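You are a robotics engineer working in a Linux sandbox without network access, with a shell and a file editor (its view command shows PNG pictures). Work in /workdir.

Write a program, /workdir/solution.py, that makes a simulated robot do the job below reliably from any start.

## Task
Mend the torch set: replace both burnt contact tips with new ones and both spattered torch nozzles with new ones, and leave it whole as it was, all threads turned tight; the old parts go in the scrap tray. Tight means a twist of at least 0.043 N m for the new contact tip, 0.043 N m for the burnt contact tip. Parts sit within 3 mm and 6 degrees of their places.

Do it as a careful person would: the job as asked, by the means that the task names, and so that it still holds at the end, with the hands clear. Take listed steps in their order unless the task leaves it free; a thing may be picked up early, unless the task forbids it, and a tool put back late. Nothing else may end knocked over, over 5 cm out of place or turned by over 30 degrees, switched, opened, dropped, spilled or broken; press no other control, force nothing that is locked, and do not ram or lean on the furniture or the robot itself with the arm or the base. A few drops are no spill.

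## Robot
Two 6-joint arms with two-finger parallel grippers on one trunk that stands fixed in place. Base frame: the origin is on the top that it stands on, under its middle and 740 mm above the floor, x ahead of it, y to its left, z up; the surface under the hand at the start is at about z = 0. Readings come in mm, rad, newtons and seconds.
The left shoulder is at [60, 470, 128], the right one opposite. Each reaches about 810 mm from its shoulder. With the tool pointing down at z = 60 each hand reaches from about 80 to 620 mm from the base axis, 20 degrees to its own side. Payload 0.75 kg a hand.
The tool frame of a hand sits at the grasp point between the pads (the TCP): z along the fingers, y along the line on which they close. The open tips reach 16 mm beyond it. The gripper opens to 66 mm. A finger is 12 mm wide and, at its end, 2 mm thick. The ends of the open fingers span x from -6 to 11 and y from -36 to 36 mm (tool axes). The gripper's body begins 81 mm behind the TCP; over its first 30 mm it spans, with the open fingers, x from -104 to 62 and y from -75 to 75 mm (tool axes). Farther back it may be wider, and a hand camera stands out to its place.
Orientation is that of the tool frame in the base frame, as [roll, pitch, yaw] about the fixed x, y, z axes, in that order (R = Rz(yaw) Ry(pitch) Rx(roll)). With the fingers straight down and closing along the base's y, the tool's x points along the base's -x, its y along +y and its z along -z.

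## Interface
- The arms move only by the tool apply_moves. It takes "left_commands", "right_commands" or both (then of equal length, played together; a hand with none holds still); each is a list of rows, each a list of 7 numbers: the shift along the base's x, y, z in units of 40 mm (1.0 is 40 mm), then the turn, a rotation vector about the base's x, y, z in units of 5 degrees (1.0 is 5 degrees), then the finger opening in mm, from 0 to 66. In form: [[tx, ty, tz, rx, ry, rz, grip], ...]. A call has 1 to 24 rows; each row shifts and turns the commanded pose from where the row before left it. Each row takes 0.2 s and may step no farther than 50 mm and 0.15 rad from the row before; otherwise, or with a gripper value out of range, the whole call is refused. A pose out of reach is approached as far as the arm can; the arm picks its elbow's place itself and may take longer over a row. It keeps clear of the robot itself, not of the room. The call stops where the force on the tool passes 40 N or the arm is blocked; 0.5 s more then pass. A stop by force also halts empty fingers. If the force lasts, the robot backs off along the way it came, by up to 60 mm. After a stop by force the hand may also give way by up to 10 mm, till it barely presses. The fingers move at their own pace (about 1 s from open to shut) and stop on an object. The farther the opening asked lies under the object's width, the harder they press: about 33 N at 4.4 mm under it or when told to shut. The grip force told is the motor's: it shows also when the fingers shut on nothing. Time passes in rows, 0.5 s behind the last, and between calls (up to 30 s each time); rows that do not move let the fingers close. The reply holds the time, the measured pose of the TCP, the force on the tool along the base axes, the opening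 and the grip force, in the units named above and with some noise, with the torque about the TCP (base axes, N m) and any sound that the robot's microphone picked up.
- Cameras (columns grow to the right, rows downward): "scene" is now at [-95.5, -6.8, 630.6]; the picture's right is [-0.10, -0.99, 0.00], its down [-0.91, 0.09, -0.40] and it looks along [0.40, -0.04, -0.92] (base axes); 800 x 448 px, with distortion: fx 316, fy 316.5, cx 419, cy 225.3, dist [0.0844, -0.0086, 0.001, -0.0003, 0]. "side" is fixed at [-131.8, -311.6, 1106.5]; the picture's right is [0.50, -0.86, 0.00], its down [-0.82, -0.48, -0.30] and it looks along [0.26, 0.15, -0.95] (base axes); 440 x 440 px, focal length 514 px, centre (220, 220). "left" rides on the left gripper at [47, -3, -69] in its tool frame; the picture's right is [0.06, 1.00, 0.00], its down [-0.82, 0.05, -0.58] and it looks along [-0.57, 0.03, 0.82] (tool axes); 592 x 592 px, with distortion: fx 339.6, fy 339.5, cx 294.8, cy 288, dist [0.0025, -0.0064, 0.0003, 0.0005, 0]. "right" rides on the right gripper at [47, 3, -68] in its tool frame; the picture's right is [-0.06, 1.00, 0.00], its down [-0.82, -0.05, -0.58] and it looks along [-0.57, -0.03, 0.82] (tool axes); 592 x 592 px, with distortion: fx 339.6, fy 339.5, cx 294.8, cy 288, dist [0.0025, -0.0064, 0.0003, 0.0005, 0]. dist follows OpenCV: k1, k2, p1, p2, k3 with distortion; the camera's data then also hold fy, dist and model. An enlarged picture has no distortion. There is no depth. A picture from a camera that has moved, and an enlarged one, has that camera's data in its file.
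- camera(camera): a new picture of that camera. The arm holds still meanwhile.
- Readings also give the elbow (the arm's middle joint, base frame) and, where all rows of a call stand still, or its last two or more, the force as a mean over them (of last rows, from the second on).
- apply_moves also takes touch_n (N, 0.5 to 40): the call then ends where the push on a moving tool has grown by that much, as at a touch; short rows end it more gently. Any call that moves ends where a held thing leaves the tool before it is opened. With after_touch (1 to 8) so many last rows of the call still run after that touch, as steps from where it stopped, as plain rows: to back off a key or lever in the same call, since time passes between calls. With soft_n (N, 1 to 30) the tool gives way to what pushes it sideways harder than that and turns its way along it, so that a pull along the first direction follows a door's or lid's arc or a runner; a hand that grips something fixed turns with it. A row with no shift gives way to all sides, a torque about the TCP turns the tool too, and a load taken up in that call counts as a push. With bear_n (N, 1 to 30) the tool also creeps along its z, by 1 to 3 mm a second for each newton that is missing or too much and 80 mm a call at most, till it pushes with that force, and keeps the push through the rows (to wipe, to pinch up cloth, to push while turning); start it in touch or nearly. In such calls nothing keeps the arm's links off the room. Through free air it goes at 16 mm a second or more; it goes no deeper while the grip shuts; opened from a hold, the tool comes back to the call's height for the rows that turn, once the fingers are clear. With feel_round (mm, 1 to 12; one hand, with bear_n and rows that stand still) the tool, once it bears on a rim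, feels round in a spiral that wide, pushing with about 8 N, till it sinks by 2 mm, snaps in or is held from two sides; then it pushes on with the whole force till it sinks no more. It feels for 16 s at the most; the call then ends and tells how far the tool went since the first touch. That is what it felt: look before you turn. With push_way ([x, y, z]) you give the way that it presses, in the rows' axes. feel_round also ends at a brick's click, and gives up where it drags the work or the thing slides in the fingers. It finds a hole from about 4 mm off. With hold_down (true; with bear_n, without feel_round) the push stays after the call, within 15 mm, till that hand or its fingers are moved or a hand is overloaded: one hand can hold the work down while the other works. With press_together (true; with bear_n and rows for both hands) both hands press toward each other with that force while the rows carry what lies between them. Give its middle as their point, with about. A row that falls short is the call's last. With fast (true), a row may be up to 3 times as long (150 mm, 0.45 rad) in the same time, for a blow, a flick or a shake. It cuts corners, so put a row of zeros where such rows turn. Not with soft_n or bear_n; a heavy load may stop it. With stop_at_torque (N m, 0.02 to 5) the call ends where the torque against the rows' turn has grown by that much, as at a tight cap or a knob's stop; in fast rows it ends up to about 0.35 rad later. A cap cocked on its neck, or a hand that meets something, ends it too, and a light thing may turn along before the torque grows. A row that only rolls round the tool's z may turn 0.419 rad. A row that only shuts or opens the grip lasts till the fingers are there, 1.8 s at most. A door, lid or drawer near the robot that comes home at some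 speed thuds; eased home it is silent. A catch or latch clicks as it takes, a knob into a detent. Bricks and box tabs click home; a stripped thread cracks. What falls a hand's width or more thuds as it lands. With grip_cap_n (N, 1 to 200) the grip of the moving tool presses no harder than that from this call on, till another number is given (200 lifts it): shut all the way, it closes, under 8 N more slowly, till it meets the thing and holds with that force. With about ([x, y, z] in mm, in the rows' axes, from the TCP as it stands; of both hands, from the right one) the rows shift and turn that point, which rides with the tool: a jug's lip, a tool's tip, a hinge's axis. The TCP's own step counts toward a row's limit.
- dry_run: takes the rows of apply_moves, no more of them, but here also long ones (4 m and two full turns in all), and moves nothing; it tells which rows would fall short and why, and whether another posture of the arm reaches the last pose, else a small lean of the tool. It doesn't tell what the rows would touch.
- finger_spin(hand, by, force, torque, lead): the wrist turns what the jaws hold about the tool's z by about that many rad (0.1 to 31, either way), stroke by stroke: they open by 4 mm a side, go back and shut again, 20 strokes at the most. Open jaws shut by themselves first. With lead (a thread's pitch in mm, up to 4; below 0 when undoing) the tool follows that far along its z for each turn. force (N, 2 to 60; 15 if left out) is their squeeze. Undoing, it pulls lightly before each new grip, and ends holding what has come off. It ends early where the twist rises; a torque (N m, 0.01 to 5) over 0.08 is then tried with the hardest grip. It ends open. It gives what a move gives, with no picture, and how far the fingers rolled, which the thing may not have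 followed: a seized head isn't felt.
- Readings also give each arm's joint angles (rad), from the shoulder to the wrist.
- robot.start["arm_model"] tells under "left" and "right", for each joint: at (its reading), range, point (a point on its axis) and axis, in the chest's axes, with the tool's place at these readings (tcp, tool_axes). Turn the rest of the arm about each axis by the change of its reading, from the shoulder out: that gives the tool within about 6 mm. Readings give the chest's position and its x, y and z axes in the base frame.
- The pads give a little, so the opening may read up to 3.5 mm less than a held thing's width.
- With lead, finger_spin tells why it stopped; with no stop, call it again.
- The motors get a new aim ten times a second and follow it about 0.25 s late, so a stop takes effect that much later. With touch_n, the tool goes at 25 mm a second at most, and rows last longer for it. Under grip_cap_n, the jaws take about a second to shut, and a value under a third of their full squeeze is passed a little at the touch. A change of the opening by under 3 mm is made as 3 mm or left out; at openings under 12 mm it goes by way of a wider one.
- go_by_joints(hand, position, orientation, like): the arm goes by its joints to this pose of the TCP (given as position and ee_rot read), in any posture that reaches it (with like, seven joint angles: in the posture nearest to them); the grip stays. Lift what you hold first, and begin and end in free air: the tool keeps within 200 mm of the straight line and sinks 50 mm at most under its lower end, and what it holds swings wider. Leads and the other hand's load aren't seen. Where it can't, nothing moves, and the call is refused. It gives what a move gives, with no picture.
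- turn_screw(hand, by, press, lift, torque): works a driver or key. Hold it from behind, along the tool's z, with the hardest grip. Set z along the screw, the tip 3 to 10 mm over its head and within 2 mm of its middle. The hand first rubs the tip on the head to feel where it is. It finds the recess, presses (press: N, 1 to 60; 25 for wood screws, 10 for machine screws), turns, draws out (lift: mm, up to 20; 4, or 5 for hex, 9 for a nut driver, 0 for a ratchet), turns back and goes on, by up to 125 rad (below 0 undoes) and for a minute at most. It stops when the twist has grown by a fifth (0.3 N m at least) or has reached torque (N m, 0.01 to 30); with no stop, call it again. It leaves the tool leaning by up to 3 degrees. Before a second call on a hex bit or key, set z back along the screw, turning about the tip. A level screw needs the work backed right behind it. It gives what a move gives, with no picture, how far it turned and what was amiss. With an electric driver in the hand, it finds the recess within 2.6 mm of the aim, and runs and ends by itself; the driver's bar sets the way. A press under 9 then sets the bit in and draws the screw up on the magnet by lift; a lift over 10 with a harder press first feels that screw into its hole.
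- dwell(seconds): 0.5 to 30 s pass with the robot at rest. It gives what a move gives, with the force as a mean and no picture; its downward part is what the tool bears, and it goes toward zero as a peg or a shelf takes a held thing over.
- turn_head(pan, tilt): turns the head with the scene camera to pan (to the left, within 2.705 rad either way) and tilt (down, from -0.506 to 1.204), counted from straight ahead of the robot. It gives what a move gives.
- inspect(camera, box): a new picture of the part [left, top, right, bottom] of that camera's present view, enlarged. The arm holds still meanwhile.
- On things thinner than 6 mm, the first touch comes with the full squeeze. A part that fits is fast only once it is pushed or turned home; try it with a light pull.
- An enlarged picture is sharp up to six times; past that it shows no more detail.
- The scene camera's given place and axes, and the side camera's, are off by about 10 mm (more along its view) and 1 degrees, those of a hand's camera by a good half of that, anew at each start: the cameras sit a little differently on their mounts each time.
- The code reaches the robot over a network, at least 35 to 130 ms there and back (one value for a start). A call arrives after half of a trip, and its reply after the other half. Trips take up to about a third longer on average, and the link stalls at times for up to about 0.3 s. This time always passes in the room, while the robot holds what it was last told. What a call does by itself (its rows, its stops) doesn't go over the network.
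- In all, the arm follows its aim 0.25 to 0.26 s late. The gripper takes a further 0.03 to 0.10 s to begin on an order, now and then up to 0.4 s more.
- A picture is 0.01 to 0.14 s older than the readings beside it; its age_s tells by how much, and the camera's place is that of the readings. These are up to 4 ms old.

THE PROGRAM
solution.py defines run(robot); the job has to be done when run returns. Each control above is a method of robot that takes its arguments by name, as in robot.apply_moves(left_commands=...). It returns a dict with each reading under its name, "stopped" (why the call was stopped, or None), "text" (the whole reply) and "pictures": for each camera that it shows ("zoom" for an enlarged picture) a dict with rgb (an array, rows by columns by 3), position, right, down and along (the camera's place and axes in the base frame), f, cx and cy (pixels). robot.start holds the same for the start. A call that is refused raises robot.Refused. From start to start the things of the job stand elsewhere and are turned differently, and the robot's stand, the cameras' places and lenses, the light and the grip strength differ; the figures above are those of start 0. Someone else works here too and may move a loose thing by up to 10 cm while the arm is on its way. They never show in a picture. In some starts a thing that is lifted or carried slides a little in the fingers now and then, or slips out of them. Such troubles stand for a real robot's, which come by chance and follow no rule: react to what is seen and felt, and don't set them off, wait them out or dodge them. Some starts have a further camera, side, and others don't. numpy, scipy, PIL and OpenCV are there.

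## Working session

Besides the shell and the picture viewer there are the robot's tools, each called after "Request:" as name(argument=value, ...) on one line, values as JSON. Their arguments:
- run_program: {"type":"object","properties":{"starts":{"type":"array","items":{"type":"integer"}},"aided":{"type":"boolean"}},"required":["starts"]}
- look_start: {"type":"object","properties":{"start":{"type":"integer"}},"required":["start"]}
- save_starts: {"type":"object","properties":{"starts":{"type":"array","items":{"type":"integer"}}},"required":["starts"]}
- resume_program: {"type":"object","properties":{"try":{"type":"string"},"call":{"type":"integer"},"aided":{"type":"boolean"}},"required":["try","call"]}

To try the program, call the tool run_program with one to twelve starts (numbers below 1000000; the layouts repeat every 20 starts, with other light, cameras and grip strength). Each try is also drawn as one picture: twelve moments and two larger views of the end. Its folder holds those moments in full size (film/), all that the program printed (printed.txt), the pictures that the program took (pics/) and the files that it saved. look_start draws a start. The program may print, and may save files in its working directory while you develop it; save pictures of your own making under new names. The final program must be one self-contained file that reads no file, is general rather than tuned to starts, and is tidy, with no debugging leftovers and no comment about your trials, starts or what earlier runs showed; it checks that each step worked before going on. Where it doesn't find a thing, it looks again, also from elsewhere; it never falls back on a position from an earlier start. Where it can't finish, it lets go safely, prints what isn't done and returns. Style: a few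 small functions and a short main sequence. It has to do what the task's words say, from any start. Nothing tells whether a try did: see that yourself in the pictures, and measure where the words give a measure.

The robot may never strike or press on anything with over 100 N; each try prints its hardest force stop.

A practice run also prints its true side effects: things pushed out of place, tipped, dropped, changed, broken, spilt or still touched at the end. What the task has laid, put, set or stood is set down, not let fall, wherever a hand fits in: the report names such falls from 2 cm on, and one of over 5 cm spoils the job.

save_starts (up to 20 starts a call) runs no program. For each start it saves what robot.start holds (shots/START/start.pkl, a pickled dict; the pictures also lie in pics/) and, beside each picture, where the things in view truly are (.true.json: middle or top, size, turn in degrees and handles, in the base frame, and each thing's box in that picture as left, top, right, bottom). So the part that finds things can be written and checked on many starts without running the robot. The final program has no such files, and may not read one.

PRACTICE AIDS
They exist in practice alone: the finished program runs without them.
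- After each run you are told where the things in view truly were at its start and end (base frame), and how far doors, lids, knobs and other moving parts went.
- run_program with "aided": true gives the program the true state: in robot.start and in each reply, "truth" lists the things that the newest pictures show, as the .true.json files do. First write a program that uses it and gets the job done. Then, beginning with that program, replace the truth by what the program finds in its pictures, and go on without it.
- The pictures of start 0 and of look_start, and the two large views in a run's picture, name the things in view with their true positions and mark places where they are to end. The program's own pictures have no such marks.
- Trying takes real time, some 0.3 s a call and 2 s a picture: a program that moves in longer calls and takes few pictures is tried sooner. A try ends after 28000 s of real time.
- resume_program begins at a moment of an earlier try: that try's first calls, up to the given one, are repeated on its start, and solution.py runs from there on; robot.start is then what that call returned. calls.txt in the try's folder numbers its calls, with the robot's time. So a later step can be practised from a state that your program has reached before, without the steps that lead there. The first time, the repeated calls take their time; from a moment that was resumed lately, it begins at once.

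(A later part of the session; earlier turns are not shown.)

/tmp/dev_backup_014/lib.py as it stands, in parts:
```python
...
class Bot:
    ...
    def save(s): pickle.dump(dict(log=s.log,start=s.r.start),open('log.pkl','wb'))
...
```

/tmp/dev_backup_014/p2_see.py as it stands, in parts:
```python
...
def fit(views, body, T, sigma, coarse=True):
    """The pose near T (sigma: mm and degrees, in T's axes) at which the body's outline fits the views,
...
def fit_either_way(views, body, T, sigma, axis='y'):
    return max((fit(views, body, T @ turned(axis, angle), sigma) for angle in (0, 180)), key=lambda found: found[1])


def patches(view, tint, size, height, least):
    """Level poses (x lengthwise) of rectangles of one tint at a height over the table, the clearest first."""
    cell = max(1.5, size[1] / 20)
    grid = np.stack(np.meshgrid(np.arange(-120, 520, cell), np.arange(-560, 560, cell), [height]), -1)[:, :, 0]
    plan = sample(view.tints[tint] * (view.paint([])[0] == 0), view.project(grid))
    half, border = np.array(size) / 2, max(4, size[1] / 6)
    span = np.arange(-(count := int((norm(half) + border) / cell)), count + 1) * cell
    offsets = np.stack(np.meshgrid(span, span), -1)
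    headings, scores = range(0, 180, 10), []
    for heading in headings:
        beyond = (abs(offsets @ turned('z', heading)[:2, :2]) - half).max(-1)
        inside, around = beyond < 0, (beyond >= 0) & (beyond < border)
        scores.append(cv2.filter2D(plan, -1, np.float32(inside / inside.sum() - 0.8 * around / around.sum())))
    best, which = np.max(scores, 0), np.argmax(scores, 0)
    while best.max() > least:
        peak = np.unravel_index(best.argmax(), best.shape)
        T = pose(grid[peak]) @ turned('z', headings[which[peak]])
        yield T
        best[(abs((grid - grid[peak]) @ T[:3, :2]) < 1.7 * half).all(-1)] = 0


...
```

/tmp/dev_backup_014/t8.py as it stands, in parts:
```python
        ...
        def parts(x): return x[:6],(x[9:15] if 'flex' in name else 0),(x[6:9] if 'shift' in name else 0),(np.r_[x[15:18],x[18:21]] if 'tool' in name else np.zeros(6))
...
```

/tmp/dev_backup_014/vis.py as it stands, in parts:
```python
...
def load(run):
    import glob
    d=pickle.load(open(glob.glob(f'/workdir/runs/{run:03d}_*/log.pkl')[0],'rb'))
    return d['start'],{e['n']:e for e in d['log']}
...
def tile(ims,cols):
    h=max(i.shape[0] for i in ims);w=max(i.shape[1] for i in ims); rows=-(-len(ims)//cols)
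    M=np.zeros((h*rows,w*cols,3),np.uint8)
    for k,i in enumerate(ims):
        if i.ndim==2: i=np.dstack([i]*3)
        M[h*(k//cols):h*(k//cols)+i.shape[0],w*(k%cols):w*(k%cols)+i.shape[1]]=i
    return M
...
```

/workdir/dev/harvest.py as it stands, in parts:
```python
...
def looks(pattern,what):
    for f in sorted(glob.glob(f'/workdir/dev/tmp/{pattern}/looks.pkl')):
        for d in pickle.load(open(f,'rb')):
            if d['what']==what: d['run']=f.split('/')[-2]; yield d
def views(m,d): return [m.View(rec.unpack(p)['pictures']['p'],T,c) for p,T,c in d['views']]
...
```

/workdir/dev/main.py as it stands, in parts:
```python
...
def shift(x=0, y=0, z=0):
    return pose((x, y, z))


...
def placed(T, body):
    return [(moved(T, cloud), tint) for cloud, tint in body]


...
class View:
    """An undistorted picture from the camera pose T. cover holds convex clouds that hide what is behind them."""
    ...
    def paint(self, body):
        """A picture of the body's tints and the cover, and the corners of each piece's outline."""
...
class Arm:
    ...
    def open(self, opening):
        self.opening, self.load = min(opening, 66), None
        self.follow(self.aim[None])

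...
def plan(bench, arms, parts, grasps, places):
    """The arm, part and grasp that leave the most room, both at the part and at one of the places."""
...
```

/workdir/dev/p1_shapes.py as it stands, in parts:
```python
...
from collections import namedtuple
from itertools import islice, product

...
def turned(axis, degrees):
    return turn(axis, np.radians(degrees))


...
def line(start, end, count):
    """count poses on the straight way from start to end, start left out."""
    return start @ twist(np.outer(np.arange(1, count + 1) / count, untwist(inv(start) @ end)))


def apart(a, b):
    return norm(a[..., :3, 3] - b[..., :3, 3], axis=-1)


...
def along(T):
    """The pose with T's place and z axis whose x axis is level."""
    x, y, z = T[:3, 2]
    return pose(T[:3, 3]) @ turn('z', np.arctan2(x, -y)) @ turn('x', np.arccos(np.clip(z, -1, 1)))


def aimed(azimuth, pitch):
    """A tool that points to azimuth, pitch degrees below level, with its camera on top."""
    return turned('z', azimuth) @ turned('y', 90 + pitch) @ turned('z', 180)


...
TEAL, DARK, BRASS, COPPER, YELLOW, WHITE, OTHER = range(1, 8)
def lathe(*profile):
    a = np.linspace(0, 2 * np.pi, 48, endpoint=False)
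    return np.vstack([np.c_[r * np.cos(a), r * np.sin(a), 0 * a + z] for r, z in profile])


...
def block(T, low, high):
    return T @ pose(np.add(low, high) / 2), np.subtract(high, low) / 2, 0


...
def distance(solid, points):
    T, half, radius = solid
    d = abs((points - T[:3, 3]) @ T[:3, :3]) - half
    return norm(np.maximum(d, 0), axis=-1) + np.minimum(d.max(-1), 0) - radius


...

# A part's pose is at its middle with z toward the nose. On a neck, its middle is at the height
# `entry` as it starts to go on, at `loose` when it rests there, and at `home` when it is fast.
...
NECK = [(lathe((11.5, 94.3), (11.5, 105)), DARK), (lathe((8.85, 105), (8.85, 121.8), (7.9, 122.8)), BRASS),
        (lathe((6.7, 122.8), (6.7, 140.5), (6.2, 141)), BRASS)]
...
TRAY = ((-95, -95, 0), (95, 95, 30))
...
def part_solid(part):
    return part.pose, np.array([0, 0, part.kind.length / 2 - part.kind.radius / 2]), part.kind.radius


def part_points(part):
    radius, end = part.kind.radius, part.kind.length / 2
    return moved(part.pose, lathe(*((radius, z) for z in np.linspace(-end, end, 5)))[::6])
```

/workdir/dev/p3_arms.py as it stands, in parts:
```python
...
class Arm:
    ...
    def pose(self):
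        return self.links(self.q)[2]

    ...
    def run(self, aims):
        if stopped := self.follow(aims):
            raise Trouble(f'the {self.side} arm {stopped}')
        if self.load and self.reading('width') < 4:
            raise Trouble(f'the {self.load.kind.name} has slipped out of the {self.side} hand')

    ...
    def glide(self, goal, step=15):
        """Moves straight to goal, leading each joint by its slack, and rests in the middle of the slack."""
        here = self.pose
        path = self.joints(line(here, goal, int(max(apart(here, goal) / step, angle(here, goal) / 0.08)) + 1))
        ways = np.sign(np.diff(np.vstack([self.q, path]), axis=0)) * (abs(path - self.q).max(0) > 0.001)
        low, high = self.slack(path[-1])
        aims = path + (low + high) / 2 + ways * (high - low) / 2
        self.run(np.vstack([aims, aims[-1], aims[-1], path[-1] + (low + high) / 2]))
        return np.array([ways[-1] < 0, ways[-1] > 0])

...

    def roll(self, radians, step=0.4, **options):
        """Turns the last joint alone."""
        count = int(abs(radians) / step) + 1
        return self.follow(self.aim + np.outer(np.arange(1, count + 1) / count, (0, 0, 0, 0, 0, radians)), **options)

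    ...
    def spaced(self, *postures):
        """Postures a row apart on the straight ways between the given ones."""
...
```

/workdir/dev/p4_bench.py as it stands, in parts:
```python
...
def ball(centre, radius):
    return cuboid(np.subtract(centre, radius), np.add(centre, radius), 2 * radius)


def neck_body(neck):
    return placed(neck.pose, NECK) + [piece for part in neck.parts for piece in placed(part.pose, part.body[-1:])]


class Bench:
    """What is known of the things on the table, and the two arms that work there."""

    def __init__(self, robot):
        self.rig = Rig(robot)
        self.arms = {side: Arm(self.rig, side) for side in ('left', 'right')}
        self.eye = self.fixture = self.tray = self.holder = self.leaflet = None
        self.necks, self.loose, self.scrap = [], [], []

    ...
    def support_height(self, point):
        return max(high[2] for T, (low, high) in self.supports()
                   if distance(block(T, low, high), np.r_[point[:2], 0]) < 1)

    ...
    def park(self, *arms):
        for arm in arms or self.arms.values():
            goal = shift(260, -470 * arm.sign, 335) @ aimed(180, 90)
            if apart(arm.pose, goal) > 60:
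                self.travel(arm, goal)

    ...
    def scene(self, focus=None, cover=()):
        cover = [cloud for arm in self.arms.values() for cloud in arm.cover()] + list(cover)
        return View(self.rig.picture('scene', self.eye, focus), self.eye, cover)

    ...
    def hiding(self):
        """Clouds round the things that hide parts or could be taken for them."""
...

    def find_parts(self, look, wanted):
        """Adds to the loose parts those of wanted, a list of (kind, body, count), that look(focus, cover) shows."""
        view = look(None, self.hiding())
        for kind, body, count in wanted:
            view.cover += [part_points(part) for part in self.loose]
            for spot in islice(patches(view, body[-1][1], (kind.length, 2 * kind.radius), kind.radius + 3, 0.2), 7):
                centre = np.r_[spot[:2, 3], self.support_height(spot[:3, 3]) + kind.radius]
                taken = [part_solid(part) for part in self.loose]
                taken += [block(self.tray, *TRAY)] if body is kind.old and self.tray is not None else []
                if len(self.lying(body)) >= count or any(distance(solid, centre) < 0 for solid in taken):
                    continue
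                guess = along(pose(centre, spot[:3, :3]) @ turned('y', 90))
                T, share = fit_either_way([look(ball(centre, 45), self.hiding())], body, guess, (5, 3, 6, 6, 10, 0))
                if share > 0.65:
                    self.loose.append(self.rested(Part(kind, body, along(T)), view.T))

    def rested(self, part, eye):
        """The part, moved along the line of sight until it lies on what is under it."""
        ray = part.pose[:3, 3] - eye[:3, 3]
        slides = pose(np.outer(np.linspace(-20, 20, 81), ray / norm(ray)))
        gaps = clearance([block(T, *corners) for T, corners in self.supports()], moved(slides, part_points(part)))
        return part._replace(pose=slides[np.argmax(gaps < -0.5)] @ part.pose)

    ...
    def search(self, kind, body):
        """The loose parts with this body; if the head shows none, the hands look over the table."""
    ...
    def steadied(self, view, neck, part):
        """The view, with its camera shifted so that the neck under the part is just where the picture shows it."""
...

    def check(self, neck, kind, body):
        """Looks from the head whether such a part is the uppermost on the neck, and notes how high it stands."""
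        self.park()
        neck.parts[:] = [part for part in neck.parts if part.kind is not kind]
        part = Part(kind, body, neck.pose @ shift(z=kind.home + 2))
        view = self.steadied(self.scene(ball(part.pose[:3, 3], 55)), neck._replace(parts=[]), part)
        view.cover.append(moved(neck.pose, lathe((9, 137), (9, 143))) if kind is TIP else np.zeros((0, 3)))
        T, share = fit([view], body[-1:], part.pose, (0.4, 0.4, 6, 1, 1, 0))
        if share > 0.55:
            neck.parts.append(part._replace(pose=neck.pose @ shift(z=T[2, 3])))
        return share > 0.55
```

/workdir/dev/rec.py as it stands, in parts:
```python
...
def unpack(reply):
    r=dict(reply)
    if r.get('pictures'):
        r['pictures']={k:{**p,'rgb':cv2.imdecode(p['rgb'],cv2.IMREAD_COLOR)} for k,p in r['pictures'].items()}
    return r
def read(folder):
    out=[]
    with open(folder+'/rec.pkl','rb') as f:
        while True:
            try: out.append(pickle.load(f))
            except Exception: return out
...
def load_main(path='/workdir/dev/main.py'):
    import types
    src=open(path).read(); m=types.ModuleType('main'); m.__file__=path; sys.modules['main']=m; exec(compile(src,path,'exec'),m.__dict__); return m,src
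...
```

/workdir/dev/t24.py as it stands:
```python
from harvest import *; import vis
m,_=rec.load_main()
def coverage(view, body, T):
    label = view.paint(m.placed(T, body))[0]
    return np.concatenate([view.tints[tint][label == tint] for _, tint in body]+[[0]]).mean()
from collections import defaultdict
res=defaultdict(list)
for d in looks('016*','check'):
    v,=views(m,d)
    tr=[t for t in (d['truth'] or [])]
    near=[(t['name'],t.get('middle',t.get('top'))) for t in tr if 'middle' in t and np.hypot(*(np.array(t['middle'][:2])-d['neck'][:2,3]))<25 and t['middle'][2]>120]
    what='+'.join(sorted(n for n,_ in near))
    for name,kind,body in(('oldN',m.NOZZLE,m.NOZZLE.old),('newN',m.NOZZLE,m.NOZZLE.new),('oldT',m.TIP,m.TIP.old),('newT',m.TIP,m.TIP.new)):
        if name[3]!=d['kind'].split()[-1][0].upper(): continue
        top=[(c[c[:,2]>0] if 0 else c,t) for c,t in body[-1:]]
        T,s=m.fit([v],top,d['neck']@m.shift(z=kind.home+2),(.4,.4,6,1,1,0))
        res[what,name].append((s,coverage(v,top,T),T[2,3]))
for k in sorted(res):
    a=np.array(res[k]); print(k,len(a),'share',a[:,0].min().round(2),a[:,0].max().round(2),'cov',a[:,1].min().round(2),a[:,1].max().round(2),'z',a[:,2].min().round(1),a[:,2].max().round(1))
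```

```bash
cd /workdir/dev; cat > t25.py <<'E'
from harvest import *; import vis
m,_=rec.load_main()
d=next(looks('016_start28','check')); print(d['truth'] and d['truth'][:2])
R=rec.read('/workdir/runs/016_start28')
print([k for k in R[0][2]]); print([k for k in R[5][2]])
ims=[]
for n in (89,110,115):
    for k in range(n,0,-1):
        if R[k][0]=='camera': break
    p=list(rec.unpack(R[k][2])['pictures'].values())[0]; v=m.View(p,np.eye(4)); print(k,R[k][1])
    s=448/v.rgb.shape[0]
    ims+= [cv2 for cv2 in ()]
    import cv2
    ims.append(cv2.resize(np.hstack([v.rgb.astype(np.uint8),np.dstack([np.uint8(255*v.tints[m.DARK])]*3)]),None,fx=.6,fy=.6,interpolation=cv2.INTER_AREA))
vis.save(vis.tile([ims[0],ims[2]],1))
E
OMP_NUM_THREADS=1 python t25.py; sed -n 123,137p /workdir/runs/016_start28/log.txt | cut -c1-120
```

```text
[{'name': 'new contact tip', 'centre': [259.0, -353.0, 5.0], 'size': [10.0, 10.0, 32.0], 'yaw': 22.0, 'tilt': 90, 'foot_top_z': [0.0, 10.0]}, {'name': 'new torch nozzle', 'centre': [75.0, -234.0, 13.0], 'size': [25.0, 25.0, 60.0], 'yaw': 89.0, 'tilt': 90, 'foot_top_z': [-4.0, 29.0]}]
['stopped', 'text', 'time', 'left_position', 'left_ee_rot', 'left_contact_force', 'left_ft_torque', 'left_width', 'left_gripper_force', 'left_joint angles', 'left_elbow', 'right_position', 'right_ee_rot', 'right_contact_force', 'right_ft_torque', 'right_width', 'right_gripper_force', 'right_joint angles', 'right_elbow', 'chest position', 'chest axes', 'head pan, tilt', 'truth', 'pictures', 'arm_model']
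['stopped', 'text', 'taken', 'truth', 'pictures']
89 {'camera': 'scene'}
109 {'camera': 'left'}
109 {'camera': 'left'}
96 t105    fit 0.25 [ 4.6  2.5  4.2 -3.4 -3.4 -0. ] at [500.7 533.6  15. ]
96 t105    fit 0.25 [-5.6  1.3  2.3  3.5 -3.4  0. ] at [494.2 534.6  13.8]
96 t105    > travel right [ 277.5 -255.6  207.9] z [ 0.   0.7 -0.7] q [ 0.3 -0.4  2.2  0.8  1.2  1.6]
99 t115     glide r [ 277.5 -255.6  207.9] miss [-0.5  0.2  1.9] 0.4 dq [ 2. -8.  1. -0. -4.  3.] F [-0.5, -0.4, -1.1]
101 t115    fit 0.16 [ 0.8  1.4 -8.6 -1.6  3.4  0. ] at [ 108.8 -420.9   13.9]
101 t115    fit 0.21 [-2.   1.8  9.8  2.2  0.9  0. ] at [ 107.2 -421.5   14.3]
102 t115    fit 0.32 [ 6.8  2.1  3.  -3.4  1.9  0. ] at [ 133.8 -418.1   14.6]
102 t115    fit 0.33 [-6.6  1.8  2.5 -0.1  5.4  0. ] at [ 137.6 -422.2   14.3]
102 t115    > travel right [ 260. -470.  335.] z [-0.  0. -1.] q [ 0.  -0.4  1.6  0.   2.   0. ]
105 t121     glide r [ 260. -470.  335.] miss [-1.6  0.3  1.1] 0.4 dq [ 1. -7.  1.  1. -0. -1.] F [-0.8, -0.5, 0.0]
105 t121    > travel left [302.1 135.8 208.9] z [-0.2 -0.7 -0.7] q [-0.6  0.   1.8 -0.8  1.3 -1.6]
108 t127     glide l [302.1 135.8 208.9] miss [-0.2 -1.   1.9] 0.4 dq [-3. -2. -4.  1. -2. -2.] F [0.7, 0.1, 0.2]
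110 t127    fit 0.17 [ 5.8  1.2  9.8 -4.4  7.3 -0. ] at [-11.8 -19.2  13.7]
110 t127    fit 0.17 [ -7.4   0.9 -10.6  11.9   1.    0. ] at [-13.4 -18.4  13.4]
111 t127    fit 0.40 [ 4.6  0.  12.8 -6.3 20.6  0. ] at [-44.   -9.6  12.5]
```

View /workdir/dev/m.png

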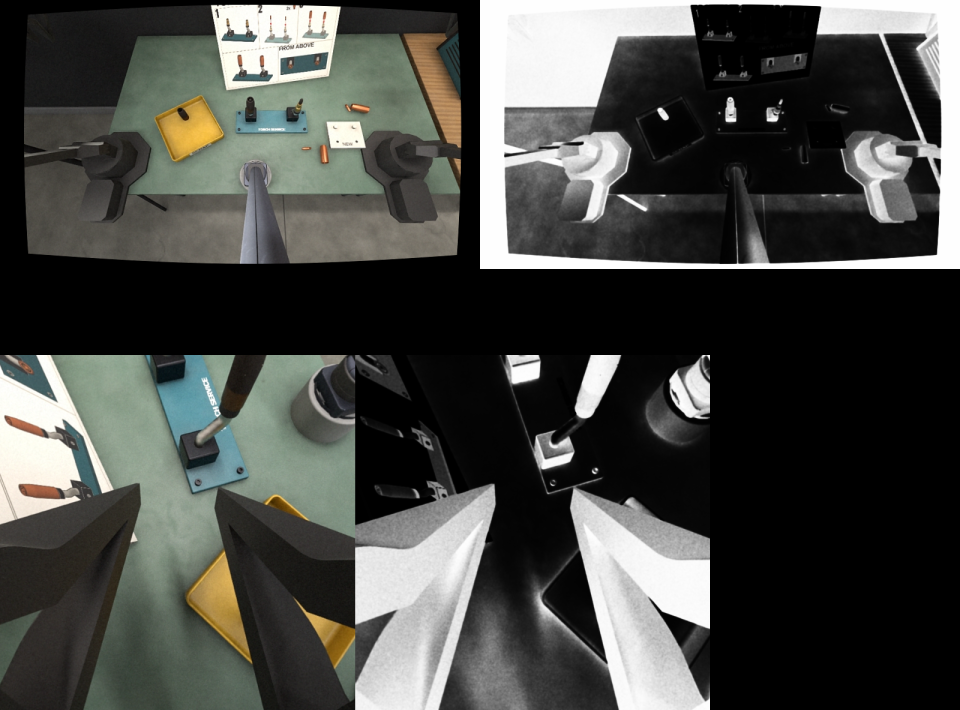

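```bash
cd /workdir/dev; sed -i "s/near=\[.*/near=[(t['name'],0) for t in tr if 'centre' in t and np.hypot(*(np.array(t['centre'][:2])-d['neck'][:2,3]))<25 and t['centre'][2]>120 and ('tip' in t['name'] or 'nozzle' in t['name'])]/" t24.py; OMP_NUM_THREADS=1 python t24.py; ls /workdir/runs/016_start23
```

```text
('', 'newT') 15 share 0.24 0.38 cov 0.27 0.32 z 149.7 151.5
('', 'oldT') 15 share 0.24 0.32 cov 0.21 0.26 z 149.8 151.6
('burnt contact tip', 'newT') 6 share 0.86 1.0 cov 0.42 0.51 z 148.6 150.6
('burnt contact tip', 'oldT') 6 share 0.95 1.0 cov 0.67 0.79 z 148.8 150.8
('burnt contact tip+spattered torch nozzle', 'newN') 57 share 0.48 0.84 cov 0.36 0.52 z 133.4 137.6
('burnt contact tip+spattered torch nozzle', 'newT') 3 share 0.11 0.33 cov 0.47 0.51 z 149.0 149.2
('burnt contact tip+spattered torch nozzle', 'oldN') 57 share 0.34 0.72 cov 0.76 0.87 z 131.2 135.0
('burnt contact tip+spattered torch nozzle', 'oldT') 3 share 0.22 0.24 cov 0.84 0.85 z 160.8 161.8
('new contact tip', 'newN') 5 share 0.0 0.04 cov 0.2 0.22 z 124.4 136.3
('new contact tip', 'newT') 5 share 0.71 0.82 cov 0.97 0.98 z 146.8 150.0
('new contact tip', 'oldN') 5 share 0.11 0.16 cov 0.22 0.3 z 125.6 126.9
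('new contact tip', 'oldT') 5 share 0.0 0.5 cov 0.15 0.27 z 148.8 150.7
('new contact tip+new torch nozzle', 'newN') 4 share 0.98 0.99 cov 0.96 0.97 z 134.4 136.1
('new contact tip+new torch nozzle', 'oldN') 4 share 0.13 0.14 cov 0.27 0.38 z 131.1 133.2
calls.txt
film
film.png
log.txt
main_copy.py
pics
printed.txt
rec.pkl
solution.py
```

```bash
cd /workdir/dev; cat > t26.py <<'E'
from harvest import *; import vis,cv2
m,_=rec.load_main()
seen=set()
for d in looks('016*','check'):
    if d['new'] or (d['run'],d['kind']) in seen: continue
    kind=m.TIP if d['kind']==m.TIP.name else m.NOZZLE
    tr=[t['name'] for t in d['truth'] if np.hypot(*(np.array(t['centre'][:2])-d['neck'][:2,3]))<25 and t['centre'][2]>120]
    if kind is m.TIP and any('nozzle' in n for n in tr): continue
    seen.add((d['run'],d['kind']))
    v,=views(m,d); lab=v.paint(m.placed(d['neck']@m.shift(z=kind.home),kind.old[-1:]))[0]
    r,g,b=np.moveaxis(cv2.GaussianBlur(v.rgb,(0,0),.8),2,0); light=r+g+b+30; red,blue=(r-g)/light,(b-g)/light
    mat=(red<-.025)&(blue<-.02)&(light>200)
    print(d['run'][-2:],d['kind'][:3],'mat',round(mat.mean(),2),int(np.median(light[mat])),'part',np.percentile(light[lab==m.DARK],[10,50,90]).round(),(np.median(light[lab==m.DARK])/np.median(light[mat])).round(2))
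import glob,pickle
L=[]
for f in sorted(glob.glob('/workdir/shots/*/start.pkl')):
    s=pickle.load(open(f,'rb')); row=[]
    for c in('scene','left','right'):
        r,g,b=np.moveaxis(cv2.GaussianBlur(np.float32(s['pictures'][c]['rgb']),(0,0),.8),2,0); light=r+g+b+30; red,blue=(r-g)/light,(b-g)/light
        mat=(red<-.025)&(blue<-.02)&(light>200); row+=[mat.mean()*100,np.median(light[mat]) if mat.any() else 0]
    L.append(row)
L=np.array(L); print(len(L),L.min(0),np.median(L,0),L.max(0))
E
OMP_NUM_THREADS=1 python t26.py; tail -c 1500 /workdir/runs/016_start23/printed.txt
```

```text
renew: the contact tip cannot be seen in the fingers
renew: the contact tip cannot be seen in the fingers
renew: the right arm stopped in row 16 (right hand): the held thing left the tool; the commanded pose is now t
renew: apply_moves was refused: row 4 steps farther than a row can; nothing movedTraceback (most recent call last):
  File "/workdir/dev/t26.py", line 7, in <module>
    tr=[t['name'] for t in d['truth'] if np.hypot(*(np.array(t['centre'][:2])-d['neck'][:2,3]))<25 and t['centre'][2]>120]
                                                             ~^^^^^^^^^^
KeyError: 'centre'
```

```bash
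cd /workdir/dev; sed -i "s/for t in d\['truth'\] if np/for t in d['truth'] if 'centre' in t and np/" t26.py; OMP_NUM_THREADS=1 python t26.py
```

```text
23 noz mat 0.59 450 part [123. 157. 242.] 0.35
23 con mat 0.6 448 part [143. 166. 300.] 0.37
24 noz mat 0.43 380 part [ 93. 131. 197.] 0.35
24 con mat 0.43 380 part [122. 140. 223.] 0.37
25 noz mat 0.71 403 part [104. 138. 211.] 0.34
28 noz mat 0.68 456 part [124. 154. 240.] 0.34
29 noz mat 0.46 423 part [113. 142. 220.] 0.33
29 con mat 0.46 425 part [130. 152. 272.] 0.36
30 noz mat 0.47 424 part [112. 143. 220.] 0.34
34 noz mat 0.71 377 part [101. 131. 199.] 0.35
34 con mat 0.73 376 part [119. 139. 231.] 0.37
35 noz mat 0.31 423 part [123. 151. 237.] 0.36
36 noz mat 0.58 399 part [101. 140. 207.] 0.35
37 noz mat 0.65 453 part [115. 159. 239.] 0.35
38 noz mat 0.48 431 part [114. 146. 224.] 0.34
39 noz mat 0.54 410 part [106. 146. 221.] 0.36
20 [ 19.67 332.32  20.4  273.57  23.68 281.88] [ 24.75 353.18  25.74 354.42  36.11 368.51] [ 35.6  433.8   33.26 461.37  43.88 449.92]
```

```bash
cd /workdir/runs; n=$(grep -n "does not go on" 016_start29/log.txt | head -1 | cut -d: -f1); sed -n "$((n-75)),${n}p" 016_start29/log.txt | grep -E "watch|glide" | sed 's/  */ /g' | cut -c1-150; cat /workdir/dev/t23.py
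```

```text
504 t798 glide r [ 97.5 -129. 49.4] miss [-0.1 0.7 -0.4] 0.2 dq [-1. 2. -1. 2. -2. -0.] F [0.4, 1.8, -0.9]
505 t801 glide r [ 97.4 -128.3 214.7] miss [ 1.5 -2. 0.8] 0.3 dq [-3. -9. 8. -3. -3. -1.] F [0.4, 1.5, -0.2]
508 t807 glide r [198. 60.2 218.2] miss [-0.2 -0.7 -1. ] 0.3 dq [-1. -2. 5. 1. -4. 0.] F [0.1, 0.0, -0.3]
511 t812 glide l [306.9 147.4 235.9] miss [-0.6 -0.4 0.5] 0.1 dq [-2. -1. -0. -0. 0. -2.] F [-0.2, -1.0, -0.1]
514 t812 watch [ -1.8 -1.9 212.3] lean [0.6 0.2]
515 t815 glide r [199.7 61.7 203.5] miss [ 0.1 -0.7 -1.8] 0.4 dq [-0. 0. 4. 1. -1. -3.] F [0.7, -0.2, -1.1]
516 t816 glide r [199.7 61.7 203.5] miss [ 0.1 -0.3 -1. ] 0.1 dq [0. 1. 1. 1. 1. 1.] F [0.4, -0.8, -1.3]
517 t818 glide r [199.7 61.7 203.5] miss [-0.3 0.2 -0.7] 0.1 dq [ 1. 1. -0. 1. -0. -0.] F [0.0, 2.3, -0.7]
518 t819 glide r [199.7 61.7 203.5] miss [-0.4 0.6 0.3] 0.2 dq [ 0. 1. -1. -3. -1. 4.] F [0.7, 0.2, -0.8]
519 t821 glide r [199.7 61.7 203.5] miss [-0.4 -0.1 -0.5] 0.2 dq [ 0. -1. 2. -1. -2. 4.] F [-0.5, 0.0, -1.0]
520 t822 glide r [199.7 61.7 203.5] miss [-0.4 0.1 -0.1] 0.1 dq [ 1. -0. 0. 0. -0. -0.] F [0.4, -0.8, -0.8]
522 t822 watch [ -0.2 0.2 198.2] lean [-0.7 -0.3]
523 t827 glide r [199.6 61.6 149.8] miss [1.9 0.8 9.2] 1.2 dq [-2. -9. -7. -7. 10. -5.] F [-1.0, -2.2, 3.8]
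525 t827 watch [ 2.4 0. 153.6] lean [-0.3 -0.3]
526 t830 glide r [199.1 62.3 149.9] miss [1.9 0.6 8.9] 1.2 dq [ -4. -11. -1. -17. 4. -1.] F [0.1, -1.9, 4.6]
528 t830 watch [ 2. 0.8 153.7] lean [-0.7 -0.6]
529 t832 glide r [199.1 62.2 149.7] miss [2. 0.6 9. ] 1.1 dq [ -4. -12. -2. -13. 2. -1.] F [1.8, -0.4, 4.9]
531 t832 watch [ 2.1 0.7 153.7] lean [-0.6 -0.7]
532 t834 glide r [199. 62.2 149.6] miss [2.2 0.6 9.2] 1.0 dq [ -4. -12. -6. -5. 3. -5.] F [0.9, 0.4, 4.8]
534 t834 watch [ 2.2 0.7 153.7] lean [-0.4 -0.7]
535 t837 glide r [199.1 62.2 149.6] miss [1.7 0.9 9.1] 1.1 dq [ -4. -11. -3. -14. 3. -3.] F [0.6, 2.1, 4.0]
537 t837 watch [ 1.8 1. 153.8] lean [-0.8 -0.6]
538 t839 glide r [199. 62.2 149.5] miss [1.9 0.9 9.2] 1.0 dq [ -4. -12. -4. -11. 0. -6.] F [0.5, -0.6, 4.1]
540 t839 watch [ 1.9 0.9 153.8] lean [-0.7 -0.7]
541 t841 glide r [199.1 62.3 149.5] miss [1.8 0.8 9.2] 1.1 dq [ -4. -11. -4. -11. 4. -3.] F [0.2, -1.3, 3.3]
543 t841 watch [ 1.9 0.9 153.8] lean [-0.7 -0.8]
544 t844 glide r [199.1 62.2 149.5] miss [1.7 0.8 9.2] 1.0 dq [ -4. -12. -4. -9. 2. -2.] F [1.2, -1.1, 3.1]
546 t844 watch [ 1.8 0.9 153.8] lean [-0.6 -0.9]
547 t846 glide r [199. 62.2 149.5] miss [1.7 0.9 9.2] 1.1 dq [ -3. -11. -5. -10. 4. -6.] F [1.2, -2.6, 3.3]
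549 t846 watch [ 1.7 1. 153.8] lean [-0.7 -0.7]
550 t848 glide r [199.1 62.2 149.5] miss [1.4 1.1 9.2] 1.2 dq [ -3. -10. -4. -13. 5. -4.] F [1.8, 1.9, 5.4]
552 t848 watch [ 1.5 1.2 153.8] lean [-0.8 -0.7]
553 t851 glide r [199.1 62.2 149.5] miss [1.3 1.1 9.2] 1.1 dq [ -3. -11. -4. -13. 3. -4.] F [0.5, 0.4, 3.6]
from harvest import *; import vis
m,_=rec.load_main(); ims=[]; res={}
for d in looks('016*','check'):
    k=m.TIP if d['kind']==m.TIP.name else m.NOZZLE; v,=views(m,d)
    v.cover.append(m.moved(d['neck'],m.lathe((k.radius+3,115),(k.radius+3,k.home-5))))
    out=[]
    for body in(k.old,k.new):
        T,s=m.fit([v],body[-1:],d['neck']@m.shift(z=k.home+2),(.4,.4,6,1,1,0)); out.append(f'{s:.2f}@{T[2,3]:.0f}')
    res.setdefault((k.name,d['new'],d['res']),[]).append('/'.join(out))
for k,v in res.items(): print(k,' '.join(sorted(set(v))[::1+len(set(v))//14]))
for d in looks('016*','watch'):
    if d['res'] is None and len(ims)<16:
        p=part(m,d['part']); V=views(m,d); T,s=m.fit(V,p.body,p.pose,(2.5,2.5,3,5,5,0))
        if d['n'] in(292,347,390,455,481,572) or 1: ims+=[draw(m,v,p.body,T,f"{d['run'][-2:]} {d['n']} {s:.2f}",200,70) for v in V]
vis.save(vis.tile(ims,6))
```

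```bash
cd /workdir/dev; mkdir -p old; cp p?_*.py old/; cat > ed1.py <<'E'
import re
def sub(path,a,b,n=1):
    s=open(path).read(); assert s.count(a)>=1,(path,a[:60]); assert n!=1 or s.count(a)==1,(path,'many',a[:60]); open(path,'w').write(s.replace(a,b))
def between(path,a,b,new):
    s=open(path).read(); i=s.index(a); j=s.index(b,i) if b else len(s); open(path,'w').write(s[:i]+new+s[j:])
E
cat > e.py <<'E'
from ed1 import *
p='p1_shapes.py'
sub(p,"from itertools import islice, product","from itertools import dropwhile, islice, product")
between(p,"# A part's pose is at its middle","TABLE = ",'''# A part's pose is at its middle with z toward the nose. On a neck, its middle is at the height `entry` as it
# starts to go on, at `seat` where the fit gets close, at `loose` when it rests there, and at `home` when it is fast.
# To pick it up, the fingertips pass its axis by `depth`, at one of the `offsets` along it and leaning about it
# by one of the `rolls`; standing, it is taken at `waist`. `new` and `old` are its bodies.
Kind = namedtuple('Kind', 'name length radius entry seat loose home depth offsets rolls waist new old')
Part = namedtuple('Part', 'kind body pose')
STUB = lathe((2.9, -16), (3.7, -12.8), (3.7, -8))
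BARREL = lathe((5, -8), (5, 10), (3, 16))
SKIRT = lathe((12, -30), (12.5, -29.5), (12.5, -8))
MUZZLE = lathe((12.5, -8), (12.5, 13.7), (10.05, 30))
TIP = Kind('contact tip', 32, 5, 157, 157, 153, 149, 4.4, (3,), (0, -10, 10), 3,
           [(STUB, COPPER), (BARREL, COPPER)], [(STUB, COPPER), (BARREL, DARK)])
NOZZLE = Kind('nozzle', 60, 12.5, 195, 153, 147, 135, 9.5, (0, -18, 9), (0, -20, 20), -6,
              [(np.vstack([SKIRT, MUZZLE]), COPPER)], [(SKIRT, COPPER), (MUZZLE, DARK)])

''')
sub(p,'''def aimed(azimuth''','''def upright(T):
    return abs(T[2, 2]) > 0.8


def squared(T):
    """A loose part's pose: quite upright (or upside down) if it nearly is, else with its x axis level."""
    return pose(T[:3, 3]) @ turned('x', 0 if T[2, 2] > 0 else 180) if upright(T) else along(T)


def aimed(azimuth''')
p='p2_see.py'
sub(p,'''def patches(view''','''def coverage(view, body, T):
    """How much of the visible area of a body at T shows the body's tints."""
    label = view.paint(placed(T, body))[0]
    return sum(view.tints[tint][label == tint].sum() for tint in {tint for _, tint in body}) / max(
        np.count_nonzero((label > 0) & (label != OTHER)), 1)


def patches(view''')
sub(p,'''    half, border = np.array(size)''','''    _, label, stats, _ = cv2.connectedComponentsWithStats(np.uint8(plan > 0.5))
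    plan[(label > 0) & (stats[label, cv2.CC_STAT_AREA] * cell ** 2 > max(4 * np.prod(size), 8000))] = 0
    half, border = np.array(size)''')
p='p3_arms.py'
sub(p,"self.run(np.vstack([aims, aims[-1], aims[-1], path[-1] + (low + high) / 2]))","self.run(self.spaced(self.aim, *aims, aims[-1], aims[-1], path[-1] + (low + high) / 2))")
sub(p,'''    def roll(self''','''    def lower(self, goal):
        """Glides down to goal in short steps, and ends early where the hand is held up."""
        for T in line(self.pose, goal, int(apart(self.pose, goal) / 6) + 1):
            self.glide(T, 4)
            if self.pose[2, 3] > T[2, 3] + 8:
                return

    def roll(self''')
p='p4_bench.py'
sub(p,'''    return placed(neck.pose, NECK) + [piece for part in neck.parts for piece in placed(part.pose, part.body[-1:])]''',
'''    shown = [placed(part.pose, [piece for piece in part.body if piece[0] is not STUB]) for part in neck.parts]
    return sum(shown, placed(neck.pose, NECK))''')
sub(p,"self.necks, self.loose, self.scrap = [], [], []","self.necks, self.loose, self.scrap, self.troubled = [], [], [], False")
between(p,"    def find_parts(","    def rested(",'''    def in_tray(self, point):
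        return self.tray is not None and distance(block(self.tray, *TRAY), np.r_[point[:2], 15]) < 0

    def find_parts(self, look, wanted, in_tray=False):
        """Adds to the loose parts those of wanted, a list of (kind, body, count), that look(focus, cover) shows.
        Old parts are sought either in the tray or outside it."""
        view = look(None, self.hiding())
        for kind, body, count in wanted:
            view.cover += [part_points(part) for part in self.loose]
            for spot in islice(patches(view, body[-1][1], (kind.length, 2 * kind.radius), kind.radius + 3, 0.2), 7):
                known = any(distance(part_solid(part), spot[:3, 3]) < 0 for part in self.loose)
                if len(self.lying(body)) < count and not known:
                    if body is kind.new or self.in_tray(spot[:3, 3]) == in_tray:
                        self.loose += self.part_at(look(ball(spot[:3, 3], 45), self.hiding()), spot, kind, body)

    def part_at(self, view, spot, kind, body):
        """A list of the part that the view shows lying or standing at a spot, if it shows one."""
        ground, ray = self.support_height(spot[:3, 3]), spot[:3, 3] - view.T[:3, 3]
        lying, standing = (pose(spot[:3, 3] + ray * (ground + height - spot[2, 3]) / ray[2], spot[:3, :3])
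                           for height in (kind.radius, kind.length / 2))
        T, share = fit_loose(view, body, along(lying @ turned('y', 90)))
        if share < 0.85:
            T, share = max((T, share), fit_loose(view, body, standing), key=lambda found: found[1])
        return [self.rested(Part(kind, body, T), view.T)] if share > 0.65 else []

''')
sub(p,'''class Bench:''','''def fit_loose(view, body, T):
    T, share = fit_either_way([view], body, T, (5, 5, 2, 2, 2, 0) if upright(T) else (5, 2.5, 6, 5, 8, 0))
    return squared(T), share


class Bench:''')
between(p,"    def check(",None,'''    def check(self, neck, kind, body):
        """Looks from the head whether such a part is the uppermost on the neck, and notes how high it stands."""
        self.park()
        neck.parts[:] = [part for part in neck.parts if part.kind is not kind]
        part = Part(kind, body, neck.pose @ shift(z=kind.home + 2))
        view = self.steadied(self.scene(ball(part.pose[:3, 3], 55)), neck._replace(parts=[]), part)
        T, share = fit([view], body[-1:], part.pose, (0.4, 0.4, 6, 1, 1, 0))
        there = share + coverage(view, body[-1:], T) > 0.9
        neck.parts.extend([part._replace(pose=neck.pose @ shift(z=T[2, 3]))] if there else [])
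        return there

    def carries(self, neck, kind, body):
        """Whether such a part is on the neck. After a trouble, only a look can tell."""
        return self.check(neck, kind, body) if self.troubled else any(part.body is body for part in neck.parts)


''')
E
python e.py; tail -c 200 old/p4_bench.py | cat -A | tail -3; cat build.sh
cat > t27.py <<'E'
import re,glob,numpy as np
v=[]
for f in glob.glob('/workdir/runs/016_*/log.txt'):
    for l in open(f):
        k=re.search(r'glide \w \[(.*?)\] miss \[(.*?)\].*F \[(.*?)\]',l)
        if k: v.append([float(x) for x in k[1].split()+k[2].split()+k[3].split(',')])
v=np.array(v); low=v[(v[:,2]<130)&(v[:,8]<4)]; print(len(low),np.percentile(low[:,5],[0,1,50,99,100]))
E
python t27.py
```

```text
        if share > 0.55:$
            neck.parts.append(part._replace(pose=neck.pose @ shift(z=T[2, 3])))$
        return share > 0.55$
cd /workdir/dev; cat p[1-9]_*.py > main.py
290 [-4.4   -3.022  0.4    3.365  7.2  ]
```

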